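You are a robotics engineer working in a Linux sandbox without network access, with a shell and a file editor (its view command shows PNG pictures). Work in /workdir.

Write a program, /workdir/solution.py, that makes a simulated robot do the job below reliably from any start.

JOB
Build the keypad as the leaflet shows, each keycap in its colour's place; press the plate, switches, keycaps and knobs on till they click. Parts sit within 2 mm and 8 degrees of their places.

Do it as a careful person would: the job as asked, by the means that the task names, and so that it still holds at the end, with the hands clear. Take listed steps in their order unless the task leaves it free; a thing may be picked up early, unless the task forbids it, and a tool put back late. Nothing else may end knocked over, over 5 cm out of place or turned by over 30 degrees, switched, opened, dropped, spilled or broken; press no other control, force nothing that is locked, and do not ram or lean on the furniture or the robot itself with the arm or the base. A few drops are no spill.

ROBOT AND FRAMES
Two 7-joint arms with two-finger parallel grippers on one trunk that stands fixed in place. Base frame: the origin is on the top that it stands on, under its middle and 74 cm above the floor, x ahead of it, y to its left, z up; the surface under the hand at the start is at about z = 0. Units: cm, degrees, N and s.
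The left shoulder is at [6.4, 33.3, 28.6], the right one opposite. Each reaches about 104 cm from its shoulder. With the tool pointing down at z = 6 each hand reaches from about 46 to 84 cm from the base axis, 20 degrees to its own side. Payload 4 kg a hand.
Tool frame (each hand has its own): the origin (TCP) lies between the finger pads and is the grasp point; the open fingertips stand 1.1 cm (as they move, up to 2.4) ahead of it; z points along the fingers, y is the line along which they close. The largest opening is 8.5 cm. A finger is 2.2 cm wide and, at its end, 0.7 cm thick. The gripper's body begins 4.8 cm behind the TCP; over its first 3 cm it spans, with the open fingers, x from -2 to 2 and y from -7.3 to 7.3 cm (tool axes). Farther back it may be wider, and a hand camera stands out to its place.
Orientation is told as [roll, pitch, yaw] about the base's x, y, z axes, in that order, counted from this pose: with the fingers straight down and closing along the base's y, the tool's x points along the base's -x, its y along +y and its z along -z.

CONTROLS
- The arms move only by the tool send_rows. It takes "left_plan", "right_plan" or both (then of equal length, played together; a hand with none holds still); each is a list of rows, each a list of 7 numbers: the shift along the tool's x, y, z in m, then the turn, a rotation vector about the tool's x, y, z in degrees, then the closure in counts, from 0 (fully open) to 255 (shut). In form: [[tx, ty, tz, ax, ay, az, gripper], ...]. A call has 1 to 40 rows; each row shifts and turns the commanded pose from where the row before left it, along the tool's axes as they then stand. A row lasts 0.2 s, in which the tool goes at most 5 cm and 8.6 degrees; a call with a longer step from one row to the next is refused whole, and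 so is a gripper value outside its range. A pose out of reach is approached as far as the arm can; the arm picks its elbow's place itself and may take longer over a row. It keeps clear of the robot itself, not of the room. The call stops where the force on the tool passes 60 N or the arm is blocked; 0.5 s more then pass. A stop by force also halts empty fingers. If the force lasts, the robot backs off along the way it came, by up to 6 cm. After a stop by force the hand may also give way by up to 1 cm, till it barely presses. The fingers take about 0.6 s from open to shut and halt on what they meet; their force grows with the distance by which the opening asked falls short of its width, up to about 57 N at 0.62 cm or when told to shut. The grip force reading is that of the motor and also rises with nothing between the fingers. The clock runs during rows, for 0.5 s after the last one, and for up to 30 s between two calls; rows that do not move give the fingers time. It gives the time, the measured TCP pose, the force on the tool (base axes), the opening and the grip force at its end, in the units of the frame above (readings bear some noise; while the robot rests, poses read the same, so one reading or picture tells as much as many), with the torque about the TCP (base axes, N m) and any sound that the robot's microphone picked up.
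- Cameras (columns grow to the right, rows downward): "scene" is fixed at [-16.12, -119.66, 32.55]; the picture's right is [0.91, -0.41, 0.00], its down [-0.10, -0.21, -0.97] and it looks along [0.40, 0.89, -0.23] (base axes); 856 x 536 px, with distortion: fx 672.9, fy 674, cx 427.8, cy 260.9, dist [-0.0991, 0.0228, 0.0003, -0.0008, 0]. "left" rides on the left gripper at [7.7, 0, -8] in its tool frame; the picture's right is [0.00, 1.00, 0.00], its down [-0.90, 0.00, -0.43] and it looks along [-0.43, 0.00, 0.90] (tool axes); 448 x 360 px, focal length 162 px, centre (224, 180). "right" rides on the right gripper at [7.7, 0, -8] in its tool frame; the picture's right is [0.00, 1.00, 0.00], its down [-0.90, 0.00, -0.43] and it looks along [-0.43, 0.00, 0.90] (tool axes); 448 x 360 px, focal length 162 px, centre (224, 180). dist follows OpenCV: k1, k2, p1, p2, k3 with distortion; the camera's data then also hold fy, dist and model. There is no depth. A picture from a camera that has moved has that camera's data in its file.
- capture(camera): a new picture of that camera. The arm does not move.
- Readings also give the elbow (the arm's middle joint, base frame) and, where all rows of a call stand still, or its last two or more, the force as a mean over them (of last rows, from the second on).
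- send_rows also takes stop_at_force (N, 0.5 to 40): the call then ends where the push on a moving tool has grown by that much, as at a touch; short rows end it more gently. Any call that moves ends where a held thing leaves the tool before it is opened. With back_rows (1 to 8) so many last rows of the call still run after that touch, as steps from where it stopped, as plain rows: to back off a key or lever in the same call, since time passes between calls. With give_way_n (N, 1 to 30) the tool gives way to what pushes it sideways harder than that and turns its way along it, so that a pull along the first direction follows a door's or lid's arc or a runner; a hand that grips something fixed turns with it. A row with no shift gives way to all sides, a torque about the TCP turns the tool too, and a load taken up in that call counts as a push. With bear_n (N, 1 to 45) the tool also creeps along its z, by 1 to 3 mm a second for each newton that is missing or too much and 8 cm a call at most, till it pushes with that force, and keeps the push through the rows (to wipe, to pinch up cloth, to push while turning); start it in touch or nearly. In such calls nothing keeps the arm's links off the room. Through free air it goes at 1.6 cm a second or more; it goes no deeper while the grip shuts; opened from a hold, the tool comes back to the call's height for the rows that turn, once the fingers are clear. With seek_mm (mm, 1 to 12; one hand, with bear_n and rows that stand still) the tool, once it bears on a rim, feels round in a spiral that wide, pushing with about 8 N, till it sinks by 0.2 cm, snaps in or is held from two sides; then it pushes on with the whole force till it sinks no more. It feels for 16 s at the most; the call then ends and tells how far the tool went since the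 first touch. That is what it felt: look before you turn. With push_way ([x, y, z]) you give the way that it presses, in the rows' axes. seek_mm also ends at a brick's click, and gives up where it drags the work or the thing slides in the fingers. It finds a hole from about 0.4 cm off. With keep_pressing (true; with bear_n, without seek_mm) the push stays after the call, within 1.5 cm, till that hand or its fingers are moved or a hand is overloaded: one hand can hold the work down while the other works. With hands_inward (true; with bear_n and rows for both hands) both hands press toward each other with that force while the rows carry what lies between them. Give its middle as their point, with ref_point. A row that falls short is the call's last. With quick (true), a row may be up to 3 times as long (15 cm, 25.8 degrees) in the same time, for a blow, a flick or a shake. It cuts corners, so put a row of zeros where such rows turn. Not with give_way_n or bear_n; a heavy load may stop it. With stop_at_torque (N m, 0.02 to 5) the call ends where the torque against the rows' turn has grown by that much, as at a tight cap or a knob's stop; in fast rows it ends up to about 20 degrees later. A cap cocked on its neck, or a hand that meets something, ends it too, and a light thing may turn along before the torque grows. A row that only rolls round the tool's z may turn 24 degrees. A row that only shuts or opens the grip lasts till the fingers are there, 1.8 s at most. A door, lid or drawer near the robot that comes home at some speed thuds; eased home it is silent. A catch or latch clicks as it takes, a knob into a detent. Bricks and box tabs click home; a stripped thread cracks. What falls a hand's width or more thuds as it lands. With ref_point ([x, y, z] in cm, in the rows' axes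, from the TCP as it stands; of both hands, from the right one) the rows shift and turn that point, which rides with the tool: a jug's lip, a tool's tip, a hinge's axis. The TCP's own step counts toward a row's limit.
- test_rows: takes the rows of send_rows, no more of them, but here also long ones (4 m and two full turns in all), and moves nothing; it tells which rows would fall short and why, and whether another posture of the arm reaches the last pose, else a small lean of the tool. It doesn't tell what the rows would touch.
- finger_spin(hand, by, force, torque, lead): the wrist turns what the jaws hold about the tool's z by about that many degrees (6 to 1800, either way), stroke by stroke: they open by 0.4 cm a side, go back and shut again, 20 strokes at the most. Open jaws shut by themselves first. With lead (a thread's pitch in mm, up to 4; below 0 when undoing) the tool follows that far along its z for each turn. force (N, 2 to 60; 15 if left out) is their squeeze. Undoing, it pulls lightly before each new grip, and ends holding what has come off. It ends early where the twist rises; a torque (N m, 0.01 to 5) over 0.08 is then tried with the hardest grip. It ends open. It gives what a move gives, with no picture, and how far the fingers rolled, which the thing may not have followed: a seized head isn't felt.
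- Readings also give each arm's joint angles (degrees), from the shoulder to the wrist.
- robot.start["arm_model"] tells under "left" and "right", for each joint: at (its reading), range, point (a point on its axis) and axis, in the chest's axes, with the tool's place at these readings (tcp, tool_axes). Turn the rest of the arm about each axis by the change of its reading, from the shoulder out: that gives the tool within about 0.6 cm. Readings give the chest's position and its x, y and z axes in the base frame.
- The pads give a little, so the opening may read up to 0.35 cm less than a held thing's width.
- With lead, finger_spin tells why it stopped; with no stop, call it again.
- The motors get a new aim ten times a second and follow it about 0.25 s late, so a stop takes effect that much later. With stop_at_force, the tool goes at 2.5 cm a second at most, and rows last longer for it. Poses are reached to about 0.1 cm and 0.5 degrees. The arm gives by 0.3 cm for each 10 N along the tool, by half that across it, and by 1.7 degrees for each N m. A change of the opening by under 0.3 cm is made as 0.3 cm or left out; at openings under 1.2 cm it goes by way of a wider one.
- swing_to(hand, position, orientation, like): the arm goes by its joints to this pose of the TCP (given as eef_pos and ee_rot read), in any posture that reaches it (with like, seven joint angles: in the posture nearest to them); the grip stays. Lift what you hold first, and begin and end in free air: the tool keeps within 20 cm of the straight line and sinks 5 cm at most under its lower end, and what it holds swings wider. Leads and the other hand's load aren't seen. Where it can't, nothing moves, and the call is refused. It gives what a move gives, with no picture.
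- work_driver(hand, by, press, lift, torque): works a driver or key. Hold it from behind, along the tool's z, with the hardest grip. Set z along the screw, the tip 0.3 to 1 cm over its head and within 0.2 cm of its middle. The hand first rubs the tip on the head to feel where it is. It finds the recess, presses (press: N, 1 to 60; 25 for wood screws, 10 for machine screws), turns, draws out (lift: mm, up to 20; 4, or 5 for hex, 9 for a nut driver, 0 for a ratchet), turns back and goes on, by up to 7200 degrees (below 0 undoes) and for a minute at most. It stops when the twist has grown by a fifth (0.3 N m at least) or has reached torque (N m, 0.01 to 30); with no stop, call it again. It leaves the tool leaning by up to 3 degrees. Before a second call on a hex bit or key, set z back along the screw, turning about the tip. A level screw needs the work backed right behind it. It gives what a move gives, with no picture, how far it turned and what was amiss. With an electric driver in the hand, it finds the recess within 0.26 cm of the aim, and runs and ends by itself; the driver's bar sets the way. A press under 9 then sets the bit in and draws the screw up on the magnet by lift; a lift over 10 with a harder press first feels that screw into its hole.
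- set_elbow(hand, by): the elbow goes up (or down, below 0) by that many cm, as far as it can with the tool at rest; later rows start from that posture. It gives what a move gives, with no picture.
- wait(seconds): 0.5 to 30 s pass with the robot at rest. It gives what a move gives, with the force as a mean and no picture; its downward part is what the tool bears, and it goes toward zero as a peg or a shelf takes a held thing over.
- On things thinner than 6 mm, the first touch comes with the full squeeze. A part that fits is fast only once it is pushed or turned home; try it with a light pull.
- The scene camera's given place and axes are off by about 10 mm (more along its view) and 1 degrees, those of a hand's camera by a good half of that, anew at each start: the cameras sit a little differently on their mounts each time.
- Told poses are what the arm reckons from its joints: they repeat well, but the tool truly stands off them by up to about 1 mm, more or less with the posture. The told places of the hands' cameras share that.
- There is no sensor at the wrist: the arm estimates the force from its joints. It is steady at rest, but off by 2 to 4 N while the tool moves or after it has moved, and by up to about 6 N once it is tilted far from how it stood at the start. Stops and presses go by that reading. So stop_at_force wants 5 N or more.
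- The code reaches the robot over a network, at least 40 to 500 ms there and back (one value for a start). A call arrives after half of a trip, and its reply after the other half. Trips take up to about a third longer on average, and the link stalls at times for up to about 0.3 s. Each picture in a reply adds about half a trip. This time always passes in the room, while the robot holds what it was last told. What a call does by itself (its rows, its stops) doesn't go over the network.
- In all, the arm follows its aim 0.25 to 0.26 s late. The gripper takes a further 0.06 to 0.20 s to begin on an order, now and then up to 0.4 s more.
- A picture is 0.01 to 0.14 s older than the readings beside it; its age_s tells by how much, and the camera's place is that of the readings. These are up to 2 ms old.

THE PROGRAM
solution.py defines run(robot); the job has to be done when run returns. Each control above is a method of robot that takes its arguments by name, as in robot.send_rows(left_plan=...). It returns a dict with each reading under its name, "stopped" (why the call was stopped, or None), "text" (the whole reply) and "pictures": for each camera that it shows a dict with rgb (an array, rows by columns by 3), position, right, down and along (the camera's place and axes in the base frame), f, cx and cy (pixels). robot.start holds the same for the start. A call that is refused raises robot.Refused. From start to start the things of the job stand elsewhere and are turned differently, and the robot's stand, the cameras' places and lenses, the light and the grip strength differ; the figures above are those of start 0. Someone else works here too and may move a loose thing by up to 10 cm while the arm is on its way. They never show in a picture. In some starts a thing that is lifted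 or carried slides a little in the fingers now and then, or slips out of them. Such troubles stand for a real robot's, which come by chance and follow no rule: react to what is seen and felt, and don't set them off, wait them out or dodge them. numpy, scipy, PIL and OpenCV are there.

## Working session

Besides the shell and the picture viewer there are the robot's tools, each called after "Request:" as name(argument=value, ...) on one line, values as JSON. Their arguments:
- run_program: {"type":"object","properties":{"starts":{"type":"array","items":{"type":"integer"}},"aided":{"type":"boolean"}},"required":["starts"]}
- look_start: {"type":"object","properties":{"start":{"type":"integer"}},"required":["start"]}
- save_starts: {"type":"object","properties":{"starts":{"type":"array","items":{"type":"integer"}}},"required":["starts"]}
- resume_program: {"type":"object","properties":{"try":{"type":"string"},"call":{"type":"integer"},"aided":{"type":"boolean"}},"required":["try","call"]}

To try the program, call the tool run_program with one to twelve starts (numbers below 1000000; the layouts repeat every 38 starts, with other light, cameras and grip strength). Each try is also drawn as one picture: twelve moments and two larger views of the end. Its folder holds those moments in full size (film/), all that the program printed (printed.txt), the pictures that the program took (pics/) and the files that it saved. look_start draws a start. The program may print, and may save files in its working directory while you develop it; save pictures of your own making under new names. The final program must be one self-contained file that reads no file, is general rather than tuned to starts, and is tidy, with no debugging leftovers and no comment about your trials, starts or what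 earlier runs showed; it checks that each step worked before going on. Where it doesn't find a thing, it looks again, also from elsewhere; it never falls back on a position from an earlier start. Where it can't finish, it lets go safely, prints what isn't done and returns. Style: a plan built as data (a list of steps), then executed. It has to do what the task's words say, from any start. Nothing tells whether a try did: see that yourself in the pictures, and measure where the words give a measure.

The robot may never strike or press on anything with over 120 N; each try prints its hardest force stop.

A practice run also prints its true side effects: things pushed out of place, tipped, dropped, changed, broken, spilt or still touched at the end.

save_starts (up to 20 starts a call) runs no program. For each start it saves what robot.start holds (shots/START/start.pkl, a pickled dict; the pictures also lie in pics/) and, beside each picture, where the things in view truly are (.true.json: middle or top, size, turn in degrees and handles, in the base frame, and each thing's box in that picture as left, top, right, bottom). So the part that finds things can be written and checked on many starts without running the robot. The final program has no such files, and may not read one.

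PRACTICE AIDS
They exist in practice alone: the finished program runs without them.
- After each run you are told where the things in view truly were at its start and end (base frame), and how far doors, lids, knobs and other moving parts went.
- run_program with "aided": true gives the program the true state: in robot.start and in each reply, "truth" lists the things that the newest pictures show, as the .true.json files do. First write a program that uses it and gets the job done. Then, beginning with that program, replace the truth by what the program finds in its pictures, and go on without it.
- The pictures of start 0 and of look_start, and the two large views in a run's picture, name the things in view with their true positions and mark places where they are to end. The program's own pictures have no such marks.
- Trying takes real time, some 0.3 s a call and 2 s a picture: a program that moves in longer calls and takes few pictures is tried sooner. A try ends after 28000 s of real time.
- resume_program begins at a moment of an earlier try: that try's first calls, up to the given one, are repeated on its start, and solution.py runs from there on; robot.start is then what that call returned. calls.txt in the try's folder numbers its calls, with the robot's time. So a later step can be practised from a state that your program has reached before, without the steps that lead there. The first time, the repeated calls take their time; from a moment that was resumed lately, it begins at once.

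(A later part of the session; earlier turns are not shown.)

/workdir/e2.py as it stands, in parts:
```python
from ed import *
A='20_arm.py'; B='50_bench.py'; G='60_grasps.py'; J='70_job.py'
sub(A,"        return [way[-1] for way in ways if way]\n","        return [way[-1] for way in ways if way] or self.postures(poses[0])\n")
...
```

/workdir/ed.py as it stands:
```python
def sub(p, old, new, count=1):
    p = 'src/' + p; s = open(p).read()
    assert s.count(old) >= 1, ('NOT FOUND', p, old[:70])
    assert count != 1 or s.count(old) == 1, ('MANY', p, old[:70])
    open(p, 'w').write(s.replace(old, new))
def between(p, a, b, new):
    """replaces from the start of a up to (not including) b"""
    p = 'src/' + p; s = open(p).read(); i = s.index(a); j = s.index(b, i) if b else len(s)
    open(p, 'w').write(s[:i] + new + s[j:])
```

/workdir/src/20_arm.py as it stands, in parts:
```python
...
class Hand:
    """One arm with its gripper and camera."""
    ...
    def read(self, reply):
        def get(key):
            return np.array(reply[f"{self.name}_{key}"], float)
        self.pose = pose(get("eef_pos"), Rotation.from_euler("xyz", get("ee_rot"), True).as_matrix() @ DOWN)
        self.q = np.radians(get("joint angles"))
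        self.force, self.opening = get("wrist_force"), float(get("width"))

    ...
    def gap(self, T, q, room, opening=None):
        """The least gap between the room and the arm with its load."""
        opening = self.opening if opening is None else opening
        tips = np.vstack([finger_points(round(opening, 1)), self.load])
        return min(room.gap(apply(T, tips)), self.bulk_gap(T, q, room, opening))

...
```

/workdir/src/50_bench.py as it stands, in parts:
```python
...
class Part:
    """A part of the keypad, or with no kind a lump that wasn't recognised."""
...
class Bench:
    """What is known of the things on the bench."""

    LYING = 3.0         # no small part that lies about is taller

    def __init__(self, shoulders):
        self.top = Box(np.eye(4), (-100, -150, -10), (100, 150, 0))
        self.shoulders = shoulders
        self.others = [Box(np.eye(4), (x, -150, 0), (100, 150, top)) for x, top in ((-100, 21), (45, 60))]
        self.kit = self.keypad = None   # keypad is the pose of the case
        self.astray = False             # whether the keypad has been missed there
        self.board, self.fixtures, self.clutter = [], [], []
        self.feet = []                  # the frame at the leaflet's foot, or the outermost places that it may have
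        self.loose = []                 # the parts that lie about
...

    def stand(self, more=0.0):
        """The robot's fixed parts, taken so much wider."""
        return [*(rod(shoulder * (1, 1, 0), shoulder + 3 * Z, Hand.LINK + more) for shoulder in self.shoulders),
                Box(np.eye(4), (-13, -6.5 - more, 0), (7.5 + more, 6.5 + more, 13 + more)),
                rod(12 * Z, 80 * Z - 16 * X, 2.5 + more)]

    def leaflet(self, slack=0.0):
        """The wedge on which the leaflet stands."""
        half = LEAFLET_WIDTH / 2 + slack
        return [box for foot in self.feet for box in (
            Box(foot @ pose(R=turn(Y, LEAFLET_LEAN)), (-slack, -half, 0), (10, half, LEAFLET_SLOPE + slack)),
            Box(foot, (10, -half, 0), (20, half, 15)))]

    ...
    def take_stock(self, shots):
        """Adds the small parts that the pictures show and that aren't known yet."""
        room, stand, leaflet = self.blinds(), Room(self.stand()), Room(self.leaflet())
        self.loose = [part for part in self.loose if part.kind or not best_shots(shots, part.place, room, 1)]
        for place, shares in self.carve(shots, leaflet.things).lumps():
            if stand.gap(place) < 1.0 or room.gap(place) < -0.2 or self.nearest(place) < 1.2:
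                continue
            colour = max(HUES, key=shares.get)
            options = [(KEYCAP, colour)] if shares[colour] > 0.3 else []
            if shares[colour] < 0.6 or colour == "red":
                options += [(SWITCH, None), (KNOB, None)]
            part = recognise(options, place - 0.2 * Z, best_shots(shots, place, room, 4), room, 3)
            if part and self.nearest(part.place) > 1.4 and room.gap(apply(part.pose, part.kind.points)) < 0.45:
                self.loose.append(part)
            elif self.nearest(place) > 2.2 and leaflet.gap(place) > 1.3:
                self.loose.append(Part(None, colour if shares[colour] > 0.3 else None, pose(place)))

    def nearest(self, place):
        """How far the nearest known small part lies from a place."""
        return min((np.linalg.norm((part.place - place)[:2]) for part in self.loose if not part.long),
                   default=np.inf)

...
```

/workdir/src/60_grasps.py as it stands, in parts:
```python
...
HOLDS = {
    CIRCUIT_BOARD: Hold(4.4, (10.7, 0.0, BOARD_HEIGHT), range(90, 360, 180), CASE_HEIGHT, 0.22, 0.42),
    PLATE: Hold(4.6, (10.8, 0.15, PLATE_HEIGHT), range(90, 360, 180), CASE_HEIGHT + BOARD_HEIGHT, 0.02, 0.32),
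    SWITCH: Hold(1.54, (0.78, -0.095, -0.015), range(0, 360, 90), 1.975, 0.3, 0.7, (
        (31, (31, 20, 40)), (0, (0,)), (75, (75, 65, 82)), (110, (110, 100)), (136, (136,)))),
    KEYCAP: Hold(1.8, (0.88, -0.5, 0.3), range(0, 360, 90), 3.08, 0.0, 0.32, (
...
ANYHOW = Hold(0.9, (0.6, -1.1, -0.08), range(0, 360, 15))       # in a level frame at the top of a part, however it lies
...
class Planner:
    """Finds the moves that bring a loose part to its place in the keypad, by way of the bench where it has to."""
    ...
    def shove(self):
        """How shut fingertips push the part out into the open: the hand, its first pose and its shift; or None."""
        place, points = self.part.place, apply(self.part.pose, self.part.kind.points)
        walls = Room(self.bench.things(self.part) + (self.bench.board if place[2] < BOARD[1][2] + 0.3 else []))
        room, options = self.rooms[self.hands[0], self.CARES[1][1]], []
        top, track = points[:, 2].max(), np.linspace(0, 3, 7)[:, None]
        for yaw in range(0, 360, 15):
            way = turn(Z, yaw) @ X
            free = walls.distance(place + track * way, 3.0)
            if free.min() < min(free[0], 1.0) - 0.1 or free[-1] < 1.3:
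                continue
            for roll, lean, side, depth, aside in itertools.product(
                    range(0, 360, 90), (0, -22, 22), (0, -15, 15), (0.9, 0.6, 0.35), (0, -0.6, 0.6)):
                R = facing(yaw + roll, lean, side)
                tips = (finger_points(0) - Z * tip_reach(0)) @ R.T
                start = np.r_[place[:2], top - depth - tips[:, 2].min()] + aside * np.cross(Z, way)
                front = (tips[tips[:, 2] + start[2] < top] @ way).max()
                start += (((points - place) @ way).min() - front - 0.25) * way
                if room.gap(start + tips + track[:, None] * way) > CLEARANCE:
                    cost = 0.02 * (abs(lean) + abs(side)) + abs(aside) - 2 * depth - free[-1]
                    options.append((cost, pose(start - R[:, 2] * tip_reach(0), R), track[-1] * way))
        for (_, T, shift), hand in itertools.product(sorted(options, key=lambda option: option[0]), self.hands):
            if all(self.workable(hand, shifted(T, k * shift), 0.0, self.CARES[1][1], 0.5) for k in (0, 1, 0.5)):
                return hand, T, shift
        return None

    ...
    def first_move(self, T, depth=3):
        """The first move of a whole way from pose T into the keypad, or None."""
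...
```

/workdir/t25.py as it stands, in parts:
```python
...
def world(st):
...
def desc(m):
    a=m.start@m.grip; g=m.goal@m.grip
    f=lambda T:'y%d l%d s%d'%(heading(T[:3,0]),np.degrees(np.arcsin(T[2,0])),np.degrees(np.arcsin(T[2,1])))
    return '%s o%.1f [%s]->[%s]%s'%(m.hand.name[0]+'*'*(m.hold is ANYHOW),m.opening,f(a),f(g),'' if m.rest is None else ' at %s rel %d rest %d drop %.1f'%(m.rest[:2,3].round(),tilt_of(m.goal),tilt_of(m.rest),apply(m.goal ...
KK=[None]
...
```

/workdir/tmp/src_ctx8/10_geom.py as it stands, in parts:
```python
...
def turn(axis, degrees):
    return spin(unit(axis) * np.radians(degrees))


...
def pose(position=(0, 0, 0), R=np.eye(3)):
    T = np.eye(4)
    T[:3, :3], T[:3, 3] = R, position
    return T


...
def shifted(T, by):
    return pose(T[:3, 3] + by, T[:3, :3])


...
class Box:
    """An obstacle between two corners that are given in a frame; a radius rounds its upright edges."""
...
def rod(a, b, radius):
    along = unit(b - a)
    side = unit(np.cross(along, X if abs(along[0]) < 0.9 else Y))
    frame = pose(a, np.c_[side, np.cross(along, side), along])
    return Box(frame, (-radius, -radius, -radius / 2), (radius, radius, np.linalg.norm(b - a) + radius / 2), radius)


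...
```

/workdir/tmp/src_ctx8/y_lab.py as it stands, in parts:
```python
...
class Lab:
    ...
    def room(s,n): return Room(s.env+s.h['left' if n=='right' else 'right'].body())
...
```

```bash
cd /workdir && cat > tmp/e.py <<'EOF'
from ed import *
between('50_bench.py', '    def stand(self, more=0.0):', '    def leaflet(self, slack=0.0):', '''    def stand(self, more=0.0):
        """The robot's fixed parts, taken so much wider; not so the arms' feet, which fingertips may come close to."""
        wide = Hand.LINK + more
        columns = [Box(pose(shoulder * (1, 1, 0)), (-radius, -radius, low), (radius, radius, high), radius)
                   for shoulder in self.shoulders
                   for radius, low, high in ((self.FOOT, 0, 3.5), (wide, 3.5, shoulder[2] + 3 + wide / 2))]
        return columns + [Box(np.eye(4), (-13, -6.5 - more, 0), (7.5 + more, 6.5 + more, 13 + more)),
                          rod(12 * Z, 80 * Z - 16 * X, 2.5 + more)]

''')
sub('50_bench.py', "    LYING = 3.0         # no small part that lies about is taller\n", "    LYING = 3.0         # no small part that lies about is taller\n    FOOT = 4.75         # the radius of an arm's foot\n")
sub('50_bench.py', "if stand.gap(place) < 1.0 or room.gap", "if stand.gap(place) < 0.6 or room.gap")
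sub('50_bench.py', "elif self.nearest(place) > 2.2 and leaflet.gap(place) > 1.3:", "elif self.nearest(place) > 2.2 and min(leaflet.gap(place), stand.gap(place)) > 1.3:")
EOF
./py -c "exec(open('tmp/e.py').read())"; grep -n "def stand" -A12 src/50_bench.py; cat ed.py; cat t25.py; cat mk.sh
```

```text
280:    def stand(self, more=0.0):
281-        """The robot's fixed parts, taken so much wider; not so the arms' feet, which fingertips may come close to."""
282-        wide = Hand.LINK + more
283-        columns = [Box(pose(shoulder * (1, 1, 0)), (-radius, -radius, low), (radius, radius, high), radius)
284-                   for shoulder in self.shoulders
285-                   for radius, low, high in ((self.FOOT, 0, 3.5), (wide, 3.5, shoulder[2] + 3 + wide / 2))]
286-        return columns + [Box(np.eye(4), (-13, -6.5 - more, 0), (7.5 + more, 6.5 + more, 13 + more)),
287-                          rod(12 * Z, 80 * Z - 16 * X, 2.5 + more)]
288-
289-    def leaflet(self, slack=0.0):
290-        """The wedge on which the leaflet stands."""
291-        half = LEAFLET_WIDTH / 2 + slack
292-        return [box for foot in self.feet for box in (
def sub(p, old, new, count=1):
    p = 'src/' + p; s = open(p).read()
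    assert s.count(old) >= 1, ('NOT FOUND', p, old[:70])
    assert count != 1 or s.count(old) == 1, ('MANY', p, old[:70])
    open(p, 'w').write(s.replace(old, new))
def between(p, a, b, new):
    """replaces from the start of a up to (not including) b"""
    p = 'src/' + p; s = open(p).read(); i = s.index(a); j = s.index(b, i) if b else len(s)
    open(p, 'w').write(s[:i] + new + s[j:])
from dev import *
import json
from multiprocessing import Pool
cv2.setNumThreads(1)
class R: pass
PARKS={'left':pose((29,17,26),facing(90)),'right':pose((14,-68,26),facing(0))}
def world(st):
    r=R(); r.start=pickle.load(open('shots/%d/start.pkl'%st,'rb'))
    hands=[Hand(r,n,PARKS[n],[]) for n in('right','left')]
    b=Bench([h.chain.shoulder for h in hands]); dy=5 if st==33 else 0
    b.lay_out({'case':pose((21.7,-43+dy,1)),'circuit board':pose((31.3,-30.4+dy,2.2)),'plate':pose((31.3,-55.6+dy,2.2))})
    T={}
    for f in glob.glob('shots/%d/pics/*.true.json'%st):
        d=json.load(open(f))
        for t in (d if isinstance(d,list) else d['things']): T[t['name'],tuple(t['centre'])]=t
    lf=([t for t in T.values() if t['name']=='keypad leaflet']+[{'centre':(0,-43.3+dy)}])[0]
    b.feet=[pose((35.4,lf["centre"][1],0))]
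    K=pose((0,dy,0))
    b.others=[b.others[0],*around(b.kit,Carving.LOW,Carving.HIGH,CLUTTER),Box(K,(15.2,-92,0),(31.5,-79.2,7.8))]
    rng=np.random.default_rng(st); board=Room([b.top]+b.board+b.fixtures)
    for t in T.values():
        if t['name'] in KINDS:
            k=KINDS[t['name']]; c=np.array(t['centre']); tilt=t.get('tilt',0) or 0
            opts=[pose(c,turn(Z,t['yaw']+a)@turn(X,tilt)@turn(Z,ro)) for a in(0,90,180,270) for ro in((0,) if tilt in(0,31,75,90,93,107,113,118,136,180) else (0,15,30,45,60,75))]
            g=np.array([board.gap(apply(P,k.points)) for P in opts]); ok=np.flatnonzero(g>min(g.max()-.05,-.15))
            P=opts[rng.choice(ok)]
            if k is KNOB: P=level_roll(P)
            b.loose.append(Part(k,None,P))
    return b,hands
def level_roll(P):
    return P@pose(R=turn(Z,heading(P[2,:2]))) if abs(P[2,2])<.99 else P
def desc(m):
    a=m.start@m.grip; g=m.goal@m.grip
    f=lambda T:'y%d l%d s%d'%(heading(T[:3,0]),np.degrees(np.arcsin(T[2,0])),np.degrees(np.arcsin(T[2,1])))
    return '%s o%.1f [%s]->[%s]%s'%(m.hand.name[0]+'*'*(m.hold is ANYHOW),m.opening,f(a),f(g),'' if m.rest is None else ' at %s rel %d rest %d drop %.1f'%(m.rest[:2,3].round(),tilt_of(m.goal),tilt_of(m.rest),apply(m.goal,KK[0].points)[:,2].min()-1))
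KK=[None]
def job(st):
    b,hands=world(st); o=[]; t0=time.time(); ntr=0; rng=np.random.default_rng(st)
    steps=[(CIRCUIT_BOARD,0),(PLATE,0)]+[(SWITCH,y) for y in KEYS]+[(KEYCAP,y) for y in KEYS]+[(KNOB,y) for y in SHAFTS]
    for kind,y in steps:
        KK[0]=kind
        local=pose((0,y,HOLDS[kind].home)); C=[p for p in b.loose if p.kind is kind]
        if kind is KEYCAP and C: C=[C[rng.integers(len(C))]]
        if C:
            t=time.time(); PL=[Planner(b,hands,p,b.keypad@local) for p in sorted(C,key=lambda p:p.tilt)]
            pl=next((pl for pl in PL if pl.direct(pl.part.pose)),None) or next((pl for pl in PL if pl.first_move(pl.part.pose)),None)
            if pl is None:
                for q in PL:
                    t1=time.time(); sh=q.shove(); o.append('  shove %s %.0fs'%(sh and (sh[0].name,sh[1][:3,3].round(1),sh[1][:3,2].round(2),sh[2].round(1)),time.time()-t1))
                    if sh: q.part.pose=shifted(q.part.pose,.9*sh[2]); q=Planner(b,hands,q.part,b.keypad@local); pl=q if q.first_move(q.part.pose) else None; break
            if pl is None: o.append('  FAIL %s %s'%(kind.name,[(p.place.round(1).tolist(),round(p.tilt)) for p in C])); p=C[0]
            else:
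                p=pl.part; line='  %s %s tilt %d y%.0f: '%(kind.name[:6],p.place[:2].round(1),p.tilt,y); n=0
                while 1:
                    m=Planner(b,hands,p,b.keypad@local).first_move(p.pose)
                    if m is None or n>4: line+='LOST'; break
                    line+=desc(m)+' | '
                    if m.rest is None: break
                    p.pose=m.rest; n+=1
                ntr+=n
                if V or n>1 or 'LOST' in line or '*' in line or time.time()-t>15: o.append(line+'%.0fs'%(time.time()-t))
            b.loose.remove(p)
        b.fitted.append(Part(kind,None,local))
    return '\n'.join(['%d: transfers %d, %.0fs'%(st,ntr,time.time()-t0)]+o)
V=sys.argv[1]=='v'
if __name__=='__main__':
    for r in Pool(2).imap(job,[int(a) for a in sys.argv[2:]] or range(38)): print(r,flush=True)
#!/bin/bash
# ./mk.sh = final program; ./mk.sh d = with the development log
cd /workdir; cat src/[0-9][0-9]_*.py > solution.py
[ "$1" = d ] && cat src/z_debug.py >> solution.py
python3 -m py_compile solution.py
```

```bash
cd /workdir && cat > t56.py <<'EOF'
import sys
sys.argv=['x','v']
from t25 import *
b,hands=world(20)
print([(p.kind.name,p.place.round(1).tolist(),round(p.tilt)) for p in b.loose if p.kind is SWITCH])
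sw=min([p for p in b.loose if p.kind is SWITCH],key=lambda p:p.place[0])
for k in (CIRCUIT_BOARD,PLATE):
    b.loose=[p for p in b.loose if p.kind is not k]; b.fitted.append(Part(k,None,pose((0,0,HOLDS[k].home))))
KK[0]=SWITCH
P0=sw.pose.copy()
def one(a):
    place,yaw=a
    sw.pose=pose(np.r_[place,P0[2,3]],turn(Z,yaw)@P0[:3,:3])
    t=time.time()
    pl=Planner(b,hands,sw,b.keypad@pose((0,KEYS[0],1.975)))
    m=pl.first_move(sw.pose)
    sh=None if m and m.hold is not ANYHOW else pl.shove()
    return '%s %d %s %s %.0fs'%(place,yaw,m and desc(m),sh and (sh[0].name,sh[1][:3,3].round(1),sh[1][:3,2].round(2),sh[2].round(1)),time.time()-t)
for r in Pool(2).imap(one,[(pl,yaw) for pl in ((12.4,-29.8),(11.2,-30.6)) for yaw in (0,90,180,270)]): print(r,flush=True)
EOF
timeout 570 ./py t56.py
```

```text
[('switch', [11.9, -38.3, 0.7], 118), ('switch', [17.1, -46.2, 1.9], 0), ('switch', [12.4, -29.8, 0.7], 107), ('switch', [20.3, -27.2, 1.8], 34), ('switch', [22.8, -7.6, 0.9], 0)]
(12.4, -29.8) 0 None None 15s
(12.4, -29.8) 90 None None 15s
(12.4, -29.8) 180 None None 15s
(12.4, -29.8) 270 None None 14s
(11.2, -30.6) 0 None None 8s
(11.2, -30.6) 90 None None 10s
(11.2, -30.6) 180 None None 8s
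(11.2, -30.6) 270 None None 10s
```

```bash
cd /workdir && sed -i 's/key=lambda p:p.place\[0\])/key=lambda p:abs(p.place[1]+29.8)+abs(p.place[0]-12.4))/' t56.py && timeout 570 ./py t56.py
```

```text
[('switch', [11.9, -38.3, 0.7], 118), ('switch', [17.1, -46.2, 1.9], 0), ('switch', [12.4, -29.8, 0.7], 107), ('switch', [20.3, -27.2, 1.8], 34), ('switch', [22.8, -7.6, 0.9], 0)]
(12.4, -29.8) 0 None ('left', array([ 14.4, -31.5,   3.2]), array([-0.36, -0.1 , -0.93]), array([-0.8,  2.9,  0. ])) 17s
(12.4, -29.8) 90 l* o2.4 [y-150 l60 s0]->[y-90 l60 s0] at [ 30. -30.] rel 107 rest 107 drop 0.1 ('left', array([ 14.4, -31.5,   3.2]), array([-0.36, -0.1 , -0.93]), array([-0.8,  2.9,  0. ])) 18s
(12.4, -29.8) 180 None ('left', array([ 14.4, -31.5,   3.2]), array([-0.36, -0.1 , -0.93]), array([-0.8,  2.9,  0. ])) 16s
(12.4, -29.8) 270 l* o2.4 [y-150 l60 s0]->[y-90 l60 s0] at [ 30. -30.] rel 107 rest 107 drop 0.1 ('left', array([ 14.4, -31.5,   3.2]), array([-0.36, -0.1 , -0.93]), array([-0.8,  2.9,  0. ])) 17s
(11.2, -30.6) 0 None None 10s
(11.2, -30.6) 90 None None 10s
(11.2, -30.6) 180 None None 10s
(11.2, -30.6) 270 None None 9s
```

```bash
cd /workdir && cat src/z_debug.py; ls; ls -d */ | head -50
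```

```text
# ================= development log only
import pickle, time, traceback
np.set_printoptions(precision=2, suppress=True, linewidth=220)
class D:
    f = None; calls = 0; t = 0; truth = []; depth = 0; shots = []; tag = ''; last = None; reply = None
NAMES = {'switch': 'key switch', 'keycap': 'square keycap', 'knob': 'encoder knob', 'plate': 'switch plate', 'circuit board': 'keypad circuit board', 'case': 'keypad case'}
def log(*a):
    print('%4d %6.1f' % (D.calls, D.t), ' ' * D.depth, *a, file=D.f, flush=True)
def tf(T):
    return '%s y%.0f l%.0f s%.0f' % (T[:3, 3], heading(T[:3, 0]), np.degrees(np.arcsin(np.clip(T[2, 0], -1, 1))), np.degrees(np.arcsin(np.clip(T[2, 1], -1, 1))))
def pf(kind, T):
    s = '%s t%.0f y%.0f' % (T[:3, 3], angle(T[:3, 2], Z), heading(T[:3, 0]))
    if kind is None: return s
    c = apply(T, Z * (kind.points[:, 2].max() + kind.points[:, 2].min()) / 2)
    C = [t for t in D.truth if t['name'] == NAMES[kind.name]]
    if C:
        t = min(C, key=lambda t: np.linalg.norm(c - t['centre']))
        s += ' TRUE err %s t%s y%s' % (c - t['centre'], t.get('tilt'), t.get('yaw'))
    return s
class Spy:
    def __init__(s, r): s.r = r; s.start = r.start; s.Refused = r.Refused
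    def __getattr__(s, n):
        def call(**k):
            try: r = getattr(s.r, n)(**k)
            except s.Refused as e: log('! REFUSED', n, str(e)[:200]); raise
            if D.calls > 1600: raise SystemExit('debug cap')
            D.calls += 1; D.t = r.get('t', D.t); D.reply = r
            if n == 'capture':
                D.truth = r.get('truth') or []; D.last = {k: v for k, v in r['pictures'][k['camera']].items() if k != 'rgb'}
            h = [l for l in r['text'].splitlines() if l.startswith('heard') or 'first touch' in l or 'short' in l]
            if h or r.get('stopped'): log('!', n, (r.get('stopped') or '')[:110], *[l[:160] for l in h if not l.startswith('stopped')])
            return r
        return call
def wrap(cls, name, before=None, after=None):
    old = getattr(cls, name)
    def new(self, *a, **k):
        if before: log(name, before(self, *a, **k))
        D.depth += 1; c = time.process_time()
        try: r = old(self, *a, **k)
        except Trouble as e:
            if not getattr(e, 'logged', 0): log('TROUBLE in', name, e, D.fit if name == 'measure' else ''); e.logged = 1
            raise
        finally: D.depth -= 1
        if after:
            s = after(self, r, *a, **k)
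            if s is not None: log(name, '=', s, '(%.0fs)' % (time.process_time() - c) if time.process_time() - c > 4 else '')
        return r
    setattr(cls, name, new)
def shot_after(s, r, hand):
    D.shots.append(dict(call=D.calls, cam=hand.name, pic=D.last, truth=D.truth, pose=hand.pose, opening=hand.opening, mount=hand.mount, calibrated=hand.calibrated, tag=D.tag)); s.call = D.calls
wrap(Shot, '__init__', None, shot_after)
def mv(m):
    if m is None: return 'none'
    return '%s%s open %.1f %s -> %s %s' % (m.hand.name, '*' * (m.hold is ANYHOW), m.opening, tf(m.start @ m.grip), tf(m.goal @ m.grip), 'SEAT' if m.rest is None else 'release %.0f rest %.0f' % (angle(m.goal[:3, 2], Z), angle(m.rest[:3, 2], Z)))
def setag(t): D.tag = t; return t
wrap(Builder, 'fit', lambda s, st: '=========== ' + str(st), lambda s, r, st: r)
wrap(Scout, 'get_to_know', None, lambda s, r: '%s keypad %s mounts %s' % (r, tf(s.bench.keypad), [h.mount[:3, 3] for h in s.hands]))
wrap(Bench, 'take_stock', None, lambda s, r, sh: ' '.join('%s%s%s' % (p.colour or (p.kind.name[:2] if p.kind else ''), '' if p.kind else '?', np.r_[p.place[:2].round(), round(p.tilt)].astype(int)) for p in s.loose))
wrap(Bench, 'map_out', None, lambda s, r, sh: None if r is None else r[:3, 3])
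wrap(Scout, 'look', None, lambda s, r, *a, **k: 'NO VIEW of %s' % a[0] if r is None else None)
wrap(Scout, 'inspect', lambda s, p: setag('inspect %s %s' % (p.kind and p.kind.name, p.place)), lambda s, r, p: '%s %s %s' % (r, s.hands[0].name, pf(p.kind, p.pose)))
wrap(Scout, 'search_round', lambda s, p: setag('search %s' % p)); wrap(Scout, 'search_all', lambda s, p: setag('search all'))
wrap(Builder, 'take', lambda s, p, m: setag('take') and mv(m), lambda s, r, p, m: 'opening %.2f' % m.hand.opening)
def boxes(room): return [(b.pose, b.half, b.radius) for b in room.things]
def rec(s, p, g, d, sh, *a):
    D.shots[-1].setdefault('measures', []).append(dict(kind=p.kind.name, colour=p.colour, guess=g, doubt=d, blinds=boxes(s.bench.blinds(p)), keypad=s.bench.keypad, fitted=[(f.kind.name, f.pose) for f in s.bench.fitted])); D.best = -9
_measure = Builder.measure
def measure(s, *a):
    rec(s, *a); return _measure(s, *a)
Builder.measure = measure
wrap(Builder, 'measure', None, lambda s, r, p, g, *a: '%s | moved %s | %s' % (pf(p.kind, r), (difference(r, g) * (1, 1, 1, 57, 57, 57)).round(2), D.fit))
wrap(Scout, 'find_keypad', lambda s: ''); wrap(Scout, 'sight_keypad', None, lambda s, r, sh: '%s y%.2f %s' % (r[:3, 3], heading(r[:3, 0]), D.fit))
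wrap(Builder, 'aim_at_seat', lambda s, *a: setag('beside')); wrap(Builder, 'lay_down', lambda s, p, m, g: g[:3, 3]); wrap(Builder, 'insert'); wrap(Builder, 'mount')
wrap(Builder, 'dislodge', lambda s, p: '', lambda s, r, p: '%s %s' % (r, p.part.place)); wrap(Builder, 'recover', lambda s: ''); wrap(Builder, 'press_with_fingertips', lambda s, *a: ''); wrap(Builder, 'advance')
wrap(Builder, 'let_go', lambda s, h: setag('let go'))
def hs(h): return 'F %s w %.2f' % (h.force.round(1), h.opening)
wrap(Hand, 'feel', None, lambda h, r, T, *a: '%s off %s %s' % (r, difference(h.pose, T)[:3], hs(h)))
wrap(Hand, 'reach', None, lambda h, r, T, *a: 'off %s' % (difference(h.pose, T) * (1, 1, 1, 57, 57, 57)) if h.miss(T) > a[0] else None)
wrap(Hand, 'bear', None, lambda h, r, f, **k: '%s %s tip %s %s' % (f, k, apply(h.pose, Z * tip_reach(h.opening)), hs(h)))
wrap(Hand, 'detour', None, lambda h, r, *a: r and len(r))
wrap(Hand, 'swing', None, lambda h, r, q: 'POSTURE OFF %s' % np.degrees(h.q - q).round() if np.abs(h.q - q).max() > .2 else None)
wrap(Hand, 'travel', None, lambda h, r, room, T, *a: 'OFF %s' % difference(h.pose, T)[:3] if h.miss(T) > 0.5 else None)
def route_after(h, r, room, T, *a):
    if r is None: return 'NONE to %s from %s %s' % (tf(T), tf(h.pose), np.degrees(h.q).round())
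    if len(h.load) and r[1]:
        qs = [h.chain.approach(r[0]) if h.miss(r[0]) > .3 else h.q] + list(r[1]); qs[0] = h.q if qs[0] is None else qs[0]
        return 'carry top %.0f max %.0f' % (r[0][2, 3], max(A[2, 3] for a, b in zip(qs, qs[1:]) for A in h.chain.sweep(a, b)[1]))
wrap(Hand, 'route', None, route_after)
_refine, _rims, _run, _print = refine, sight_rims, run, print
D.fit = ''; D.best = -9
def refine(*a, **k):
    r = _refine(*a, **k)
    if r.score > D.best: D.fit, D.best = 'gains %s' % r.gains.mean(0).round(1), r.score
    return r
def sight_rims(*a, **k):
    r = _rims(*a, **k); D.fit = 'match %.2f' % r.match; return r
def run(robot):
    D.f = open('log.txt', 'w'); t0 = time.time()
    try: _run(Spy(robot))
    except (Exception, SystemExit): traceback.print_exc(file=D.f); print(traceback.format_exc()[-600:])
    finally:
        pickle.dump(D.shots, open('shots.pkl', 'wb')); D.f.flush()
        print('calls', D.calls, 'shots', len(D.shots), 'sim', round(D.t), 'cpu', round(time.process_time()), 'real', round(time.time() - t0))
__pycache__
crops.py
d2.py
dev.py
e1.py
e2.py
e3.py
ed.py
kin0.py
lg
lgs
mk.sh
mkcal.py
pics
py
runs
shots
solution.py
src
start0
t1.py
t10.py
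t11.py
t12.py
t13.py
t14.py
t15.py
t16.py
t17.py
t18.py
t19.py
t2.py
t20.py
t21.py
t22.py
t23.py
t24.py
t25.py
t26.py
t3.py
t30.py
t31.py
t32.py
t33.py
t34.py
t35.py
t36.py
t37.py
t38.py
t39.py
t4.py
t40.py
t41.py
t42.py
t43.py
t44.py
t45.py
t46.py
t47.py
t48.py
t49.py
t5.py
t50.py
t51.py
t52.py
t53.py
t54.py
t55.py
t56.py
t6.py
t7.py
t8.py
t9.py
tab.py
tab2.py
tipview.py
tmp
v1.py
v2.py
v3.py
__pycache__/
pics/
runs/
shots/
src/
start0/
tmp/
```

```bash
cd /workdir && grep -l "dislodge" runs/02[1-9]*/log.txt; grep -h -A7 " dislodge $" runs/02[6-9]*/log.txt | cut -c1-190 | head -50; echo; grep -E "take (left|right)\*" runs/02[1-9]*/log.txt | cut -c1-200
```

```text
runs/026_start8/log.txt
runs/028_start20/log.txt
runs/029_start20/log.txt
 641 1481.9    dislodge 
 642 1488.0       detour = 4 
 648 1504.5     feel = False off [-0.03 -0.01  0.  ] F [0.  0.2 0.9] w 0.00 
 649 1507.3     feel = False off [ 0.05  0.02 -0.01] F [-1.7  0.8 -1.5] w 0.00 
 650 1508.8    dislodge = True [ 39.08 -20.1    0.82] 
 650 1508.8    inspect inspect switch [ 39.08 -20.1    0.82]
 650 1508.8        detour = 3 
 656 1522.9        detour = 3 
--
 710 1641.7    dislodge 
 710 1641.7    dislodge = False [ 36.23 -21.25   0.74] 
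 710 1641.7    TROUBLE in advance no hand gets at the switch 
 710 1641.7   recover 
 710 1641.7    inspect inspect switch [ 36.23 -21.25   0.74]
 718 1670.9    inspect = True left [ 36.17 -21.23   0.74] t108 y-3 TRUE err [-0.03  0.16  0.04] t107 y-2.0 
 718 1670.9    dislodge 
 718 1670.9    dislodge = False [ 36.17 -21.23   0.74] 
 718 1670.9    TROUBLE in advance no hand gets at the switch 
 718 1670.9   recover 
 718 1670.9    inspect inspect switch [ 36.17 -21.23   0.74]
 727 1691.8    inspect = True left [ 36.2  -21.27   0.79] t105 y-1 TRUE err [-0.    0.13  0.09] t107 y-2.0 
 727 1691.8    dislodge 
 727 1691.8    dislodge = False [ 36.2  -21.27   0.79] 
 727 1691.8    TROUBLE in advance no hand gets at the switch 
 727 1691.8   recover 
 727 1691.8    inspect inspect switch [ 36.2  -21.27   0.79]
 732 1704.4    inspect = True left [ 36.2  -21.27   0.77] t106 y-3 TRUE err [-0.    0.12  0.07] t107 y-2.0 
 732 1704.4    dislodge 
 732 1704.4    dislodge = False [ 36.2  -21.27   0.77] 
 732 1704.4    TROUBLE in advance no hand gets at the switch 
 732 1704.4   recover 
 732 1704.4    inspect inspect switch [ 36.2  -21.27   0.77]
 735 1715.1    inspect = True left [ 36.2  -21.26   0.76] t108 y-2 TRUE err [0.   0.13 0.06] t107 y-2.0 
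 735 1715.1    dislodge 
 735 1715.1    dislodge = False [ 36.2  -21.26   0.76] 
 735 1715.1    TROUBLE in advance no hand gets at the switch 
 735 1715.1   recover 
 735 1715.1    inspect inspect switch [ 36.2  -21.26   0.76]
 739 1729.6    inspect = True left [ 36.22 -21.25   0.76] t109 y-2 TRUE err [0.02 0.15 0.05] t107 y-2.0 
 739 1729.6    dislodge 
 739 1729.6    dislodge = False [ 36.22 -21.25   0.76] 
 739 1729.6    TROUBLE in advance no hand gets at the switch 
 739 1729.6   recover 
 739 1729.6    inspect inspect switch [ 36.22 -21.25   0.76]
 743 1744.4    inspect = True left [ 36.19 -21.27   0.76] t108 y-2 TRUE err [-0.01  0.12  0.06] t107 y-2.0 
 743 1744.4    dislodge 
 743 1744.4    dislodge = False [ 36.19 -21.27   0.76] 
 743 1744.4    TROUBLE in advance no hand gets at the switch 
 743 1744.4   recover 
 743 1744.4    inspect inspect switch [ 36.19 -21.27   0.76]

runs/021_start1/log.txt: 329  622.2    take left* open 2.9 [ 14.58 -35.76   2.81] y-0 l-20 s0 -> [ 30.89 -30.28   3.91] y90 l-20 s0 release 105 rest 105
runs/023_start2/log.txt: 300  620.5    take left* open 2.9 [ 15.35 -31.75   2.81] y0 l-20 s-0 -> [ 27.46 -27.33   3.91] y90 l-20 s-0 release 104 rest 104
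runs/026_start11/log.txt: 176  367.7    take left* open 2.7 [33.78 -9.39  2.79] y-105 l-0 s-0 -> [ 31.94 -17.88   3.89] y90 l-0 s-0 release 31 rest 31
runs/026_start11/log.txt: 418  784.2    take right* open 2.6 [ 12.43 -43.14   2.75] y-120 l-35 s-0 -> [ 18.47 -59.5    3.85] y-90 l-35 s-0 release 116 rest 116
runs/026_start13/log.txt: 316  692.5    take right* open 2.8 [ 15.45 -43.9    2.78] y-0 l-30 s-0 -> [ 18.62 -60.05   3.88] y-90 l-30 s-0 release 29 rest 29
runs/026_start13/log.txt: 578 1275.7    take right* open 3.5 [ 32.09 -76.39   2.55] y-90 l0 s0 -> [ 31.62 -67.94   3.65] y90 l0 s0 release 0 rest 0
runs/026_start15/log.txt: 357  704.4    take left* open 2.9 [ 15.07 -34.45   2.79] y-0 l-20 s0 -> [ 27.32 -27.36   3.89] y90 l-20 s0 release 116 rest 116
runs/026_start18/log.txt: 655 1383.4    take right* open 3.5 [ 34.94 -77.91   2.64] y150 l5 s0 -> [ 31.96 -69.74   3.74] y90 l5 s0 release 0 rest 0
runs/026_start3/log.txt: 541 1082.1    take right* open 3.2 [ 23.59 -76.86   2.56] y-90 l0 s-0 -> [ 24.38 -71.36   4.51] y90 l0 s-0 release 26 rest 26
runs/028_start11/log.txt: 551 1128.6    take right* open 3.5 [ 22.66 -76.57   2.58] y90 l0 s0 -> [ 18.47 -71.78   3.68] y90 l0 s0 release 0 rest 0
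runs/028_start19/log.txt: 169  387.0    take right* open 2.6 [ 14.98 -47.53   3.8 ] y90 l20 s-0 -> [ 18.51 -59.31   4.9 ] y90 l20 s-0 release 32 rest 32
runs/028_start19/log.txt: 193  457.3    take right* open 2.7 [ 14.92 -47.53   3.79] y-90 l-20 s-0 -> [ 18.51 -59.31   4.89] y-90 l-20 s-0 release 33 rest 33
runs/028_start19/log.txt: 231  562.9    take right* open 2.7 [ 14.98 -47.52   3.79] y90 l20 s0 -> [ 18.51 -59.31   4.89] y90 l20 s0 release 30 rest 30
runs/028_start19/log.txt: 250  625.8    take right* open 2.9 [ 16.02 -47.06   3.23] y-165 l45 s-0 -> [ 18.51 -60.11   4.33] y90 l45 s-0 release 34 rest 34
runs/028_start19/log.txt: 449 1051.2    take left* open 2.7 [ 14.24 -25.63   3.73] y60 l-10 s0 -> [ 27.53 -27.15   4.83] y90 l-10 s0 release 135 rest 135
runs/028_start19/log.txt: 815 1865.5    take right* open 3.5 [ 22.1  -77.09   2.58] y90 l0 s0 -> [ 23.51 -72.88   3.68] y90 l0 s0 release 0 rest 0
runs/028_start2/log.txt: 303  627.9    take right* open 3.0 [ 38.03 -19.61   2.76] y-90 l15 s-0 -> [ 31.96 -17.6    3.86] y90 l15 s-0 release 136 rest 136
runs/028_start20/log.txt: 273  549.0    take left* open 2.8 [ 13.57 -29.24   2.78] y30 l-25 s-0 -> [ 29.99 -29.23   3.88] y90 l-25 s-0 release 105 rest 105
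runs/028_start8/log.txt: 168  372.0    take left* open 2.9 [ 36.06 -19.83   3.6 ] y-75 l-0 s-0 -> [ 31.5  -17.28   4.7 ] y90 l-0 s-0 release 35 rest 35
runs/029_start20/log.txt: 222  484.5    take right* open 2.6 [ 15.63 -47.72   3.75] y45 l35 s0 -> [ 18.49 -60.28   3.85] y90 l35 s0 release 0 rest 0
runs/029_start20/log.txt: 365  779.9    take left* open 2.8 [ 13.58 -29.25   2.81] y30 l-25 s0 -> [ 30.01 -29.25   3.91] y90 l-25 s0 release 106 rest 106
runs/029_start20/log.txt: 387  821.4    take left* open 2.5 [ 13.45 -29.92   2.82] y15 l-25 s-0 -> [ 30.01 -28.85   3.92] y90 l-25 s-0 release 107 rest 107
```

```bash
cd /workdir && for f in runs/02[1-9]*/log.txt; do grep -E -A14 "take (left|right)\*" $f | grep -E "take (left|right)\*|TROUBLE|take =|lay_down" | awk -v f=$(basename $(dirname $f)) '{printf "%s %s\n", f, substr($0,13,95)}' ; done | cut -c1-130 | grep -v lay_down
```

```text
021_start1    take left* open 2.9 [ 14.58 -35.76   2.81] y-0 l-20 s0 -> [ 30.89 -30.28   3.91] y90 l-20 s0
021_start1    take = opening 1.56 
021_start1    take = opening 1.56 
023_start2    take left* open 2.9 [ 15.35 -31.75   2.81] y0 l-20 s-0 -> [ 27.46 -27.33   3.91] y90 l-20 s-
023_start2    take = opening 1.73 
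023_start2    take = opening 1.57 
026_start11    take left* open 2.7 [33.78 -9.39  2.79] y-105 l-0 s-0 -> [ 31.94 -17.88   3.89] y90 l-0 s-0 
026_start11    take = opening 1.56 
026_start11    take = opening 1.56 
026_start11    take right* open 2.6 [ 12.43 -43.14   2.75] y-120 l-35 s-0 -> [ 18.47 -59.5    3.85] y-90 l-
026_start11     TROUBLE in take the fingers miss the switch 
026_start13    take right* open 2.8 [ 15.45 -43.9    2.78] y-0 l-30 s-0 -> [ 18.62 -60.05   3.88] y-90 l-30
026_start13    take = opening 1.61 
026_start13    take = opening 1.55 
026_start13    take right* open 3.5 [ 32.09 -76.39   2.55] y-90 l0 s0 -> [ 31.62 -67.94   3.65] y90 l0 s0 r
026_start13    take = opening 2.51 
026_start13    take = opening 1.80 
026_start15    take left* open 2.9 [ 15.07 -34.45   2.79] y-0 l-20 s0 -> [ 27.32 -27.36   3.89] y90 l-20 s0
026_start15    take = opening 1.55 
026_start15    take = opening 1.58 
026_start18    take right* open 3.5 [ 34.94 -77.91   2.64] y150 l5 s0 -> [ 31.96 -69.74   3.74] y90 l5 s0 r
026_start18    take = opening 1.76 
026_start18       TROUBLE in swing it slips out of the fingers 
026_start3    take right* open 3.2 [ 23.59 -76.86   2.56] y-90 l0 s-0 -> [ 24.38 -71.36   4.51] y90 l0 s-0
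026_start3      TROUBLE in measure the keycap isn't where it should be gains [ 0.3 -0.3]
026_start3    take = opening 1.80 
028_start11    take right* open 3.5 [ 22.66 -76.57   2.58] y90 l0 s0 -> [ 18.47 -71.78   3.68] y90 l0 s0 re
028_start11    take = opening 2.52 
028_start11    take = opening 1.80 
028_start19    take right* open 2.6 [ 14.98 -47.53   3.8 ] y90 l20 s-0 -> [ 18.51 -59.31   4.9 ] y90 l20 s-
028_start19     TROUBLE in take the fingers miss the switch 
028_start19    take right* open 2.7 [ 14.92 -47.53   3.79] y-90 l-20 s-0 -> [ 18.51 -59.31   4.89] y-90 l-2
028_start19    take = opening 0.88 
028_start19    take right* open 2.7 [ 14.98 -47.52   3.79] y90 l20 s0 -> [ 18.51 -59.31   4.89] y90 l20 s0 
028_start19     TROUBLE in take the fingers miss the switch 
028_start19    take right* open 2.9 [ 16.02 -47.06   3.23] y-165 l45 s-0 -> [ 18.51 -60.11   4.33] y90 l45 
028_start19    take = opening 1.52 
028_start19    take left* open 2.7 [ 14.24 -25.63   3.73] y60 l-10 s0 -> [ 27.53 -27.15   4.83] y90 l-10 s0
028_start19    take = opening 0.88 
028_start19    take right* open 3.5 [ 22.1  -77.09   2.58] y90 l0 s0 -> [ 23.51 -72.88   3.68] y90 l0 s0 re
028_start19    take = opening 2.52 
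028_start19    take = opening 1.80 
028_start2    take right* open 3.0 [ 38.03 -19.61   2.76] y-90 l15 s-0 -> [ 31.96 -17.6    3.86] y90 l15 s
028_start2    take = opening 1.63 
028_start20    take left* open 2.8 [ 13.57 -29.24   2.78] y30 l-25 s-0 -> [ 29.99 -29.23   3.88] y90 l-25 s
028_start20    take = opening 1.17 
028_start20    take = opening 1.56 
028_start8    take left* open 2.9 [ 36.06 -19.83   3.6 ] y-75 l-0 s-0 -> [ 31.5  -17.28   4.7 ] y90 l-0 s-
028_start8    take = opening 1.36 
028_start8    take = opening 1.55 
029_start20    take right* open 2.6 [ 15.63 -47.72   3.75] y45 l35 s0 -> [ 18.49 -60.28   3.85] y90 l35 s0 
029_start20    take = opening 1.33 
029_start20    take = opening 1.56 
029_start20    take left* open 2.8 [ 13.58 -29.25   2.81] y30 l-25 s0 -> [ 30.01 -29.25   3.91] y90 l-25 s0
029_start20     TROUBLE in take it slips out of the fingers 
029_start20    take left* open 2.5 [ 13.45 -29.92   2.82] y15 l-25 s-0 -> [ 30.01 -28.85   3.92] y90 l-25 s
029_start20    take = opening 1.01 
```

```bash
cd /workdir && cat > tmp/e.py <<'EOF'
from ed import *
sub('60_grasps.py', "range(0, 360, 90), (0, -22, 22), (0, -15, 15)", "range(0, 360, 90), (0, -22, 22, -40, 40), (0, -15, 15)")
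EOF
./py -c "exec(open('tmp/e.py').read())"
cat > t56.py <<'EOF'
import sys
sys.argv=['x','v']
from t25 import *
b,hands=world(20)
sw=min([p for p in b.loose if p.kind is SWITCH],key=lambda p:abs(p.place[1]+29.8)+abs(p.place[0]-12.4))
for k in (CIRCUIT_BOARD,PLATE):
    b.loose=[p for p in b.loose if p.kind is not k]; b.fitted.append(Part(k,None,pose((0,0,HOLDS[k].home))))
KK[0]=SWITCH
P0=sw.pose.copy()
def one(a):
    place,yaw=a
    sw.pose=pose(np.r_[place,P0[2,3]],turn(Z,yaw)@P0[:3,:3])
    t=time.time(); o='%s %d'%(place,yaw)
    for k in range(3):
        pl=Planner(b,hands,sw,b.keypad@pose((0,KEYS[0],1.975)))
        m=pl.first_move(sw.pose)
        o+='\n   %s'%(m and desc(m))
        if m and m.hold is not ANYHOW: break
        sh=pl.shove()
        o+=' | %s'%(sh and (sh[0].name,sh[1][:3,3].round(1),sh[1][:3,2].round(2),sh[2].round(1)),)
        if not sh: break
        sw.pose=shifted(sw.pose,.9*sh[2])
    return o+' %.0fs'%(time.time()-t)
for r in Pool(2).imap(one,[(pl,yaw) for pl in ((12.4,-29.8),(11.2,-30.6)) for yaw in (0,90)]): print(r,flush=True)
EOF
timeout 570 ./py t56.py
```

```text
(12.4, -29.8) 0
   None | ('right', array([ 14.5, -31.5,   3.1]), array([-0.62, -0.17, -0.77]), array([-0.8,  2.9,  0. ]))
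   r o2.6 [y54 l-38 s0]->[y90 l-9 s0] at [ 28. -19.] rel 136 rest 136 drop -0.0 25s
(12.4, -29.8) 90
   l* o2.4 [y-150 l60 s0]->[y-90 l60 s0] at [ 30. -30.] rel 107 rest 107 drop 0.1 | ('right', array([ 14.5, -31.5,   3.1]), array([-0.62, -0.17, -0.77]), array([-0.8,  2.9,  0. ]))
   r* o2.8 [y29 l-35 s0]->[y89 l-35 s0] at [ 30. -30.] rel 107 rest 107 drop 0.1 | ('left', array([ 13.6, -28.6,   3.2]), array([-0.32, -0.19, -0.93]), array([-1.5,  2.6,  0. ]))
   l* o2.8 [y29 l-25 s0]->[y89 l-25 s0] at [ 28. -19.] rel 107 rest 107 drop 0.1 | ('left', array([ 12.2, -26.3,   3.2]), array([-0.32, -0.19, -0.93]), array([-1.5,  2.6,  0. ])) 59s
(11.2, -30.6) 0
   None | None 17s
(11.2, -30.6) 90
   None | None 15s
```

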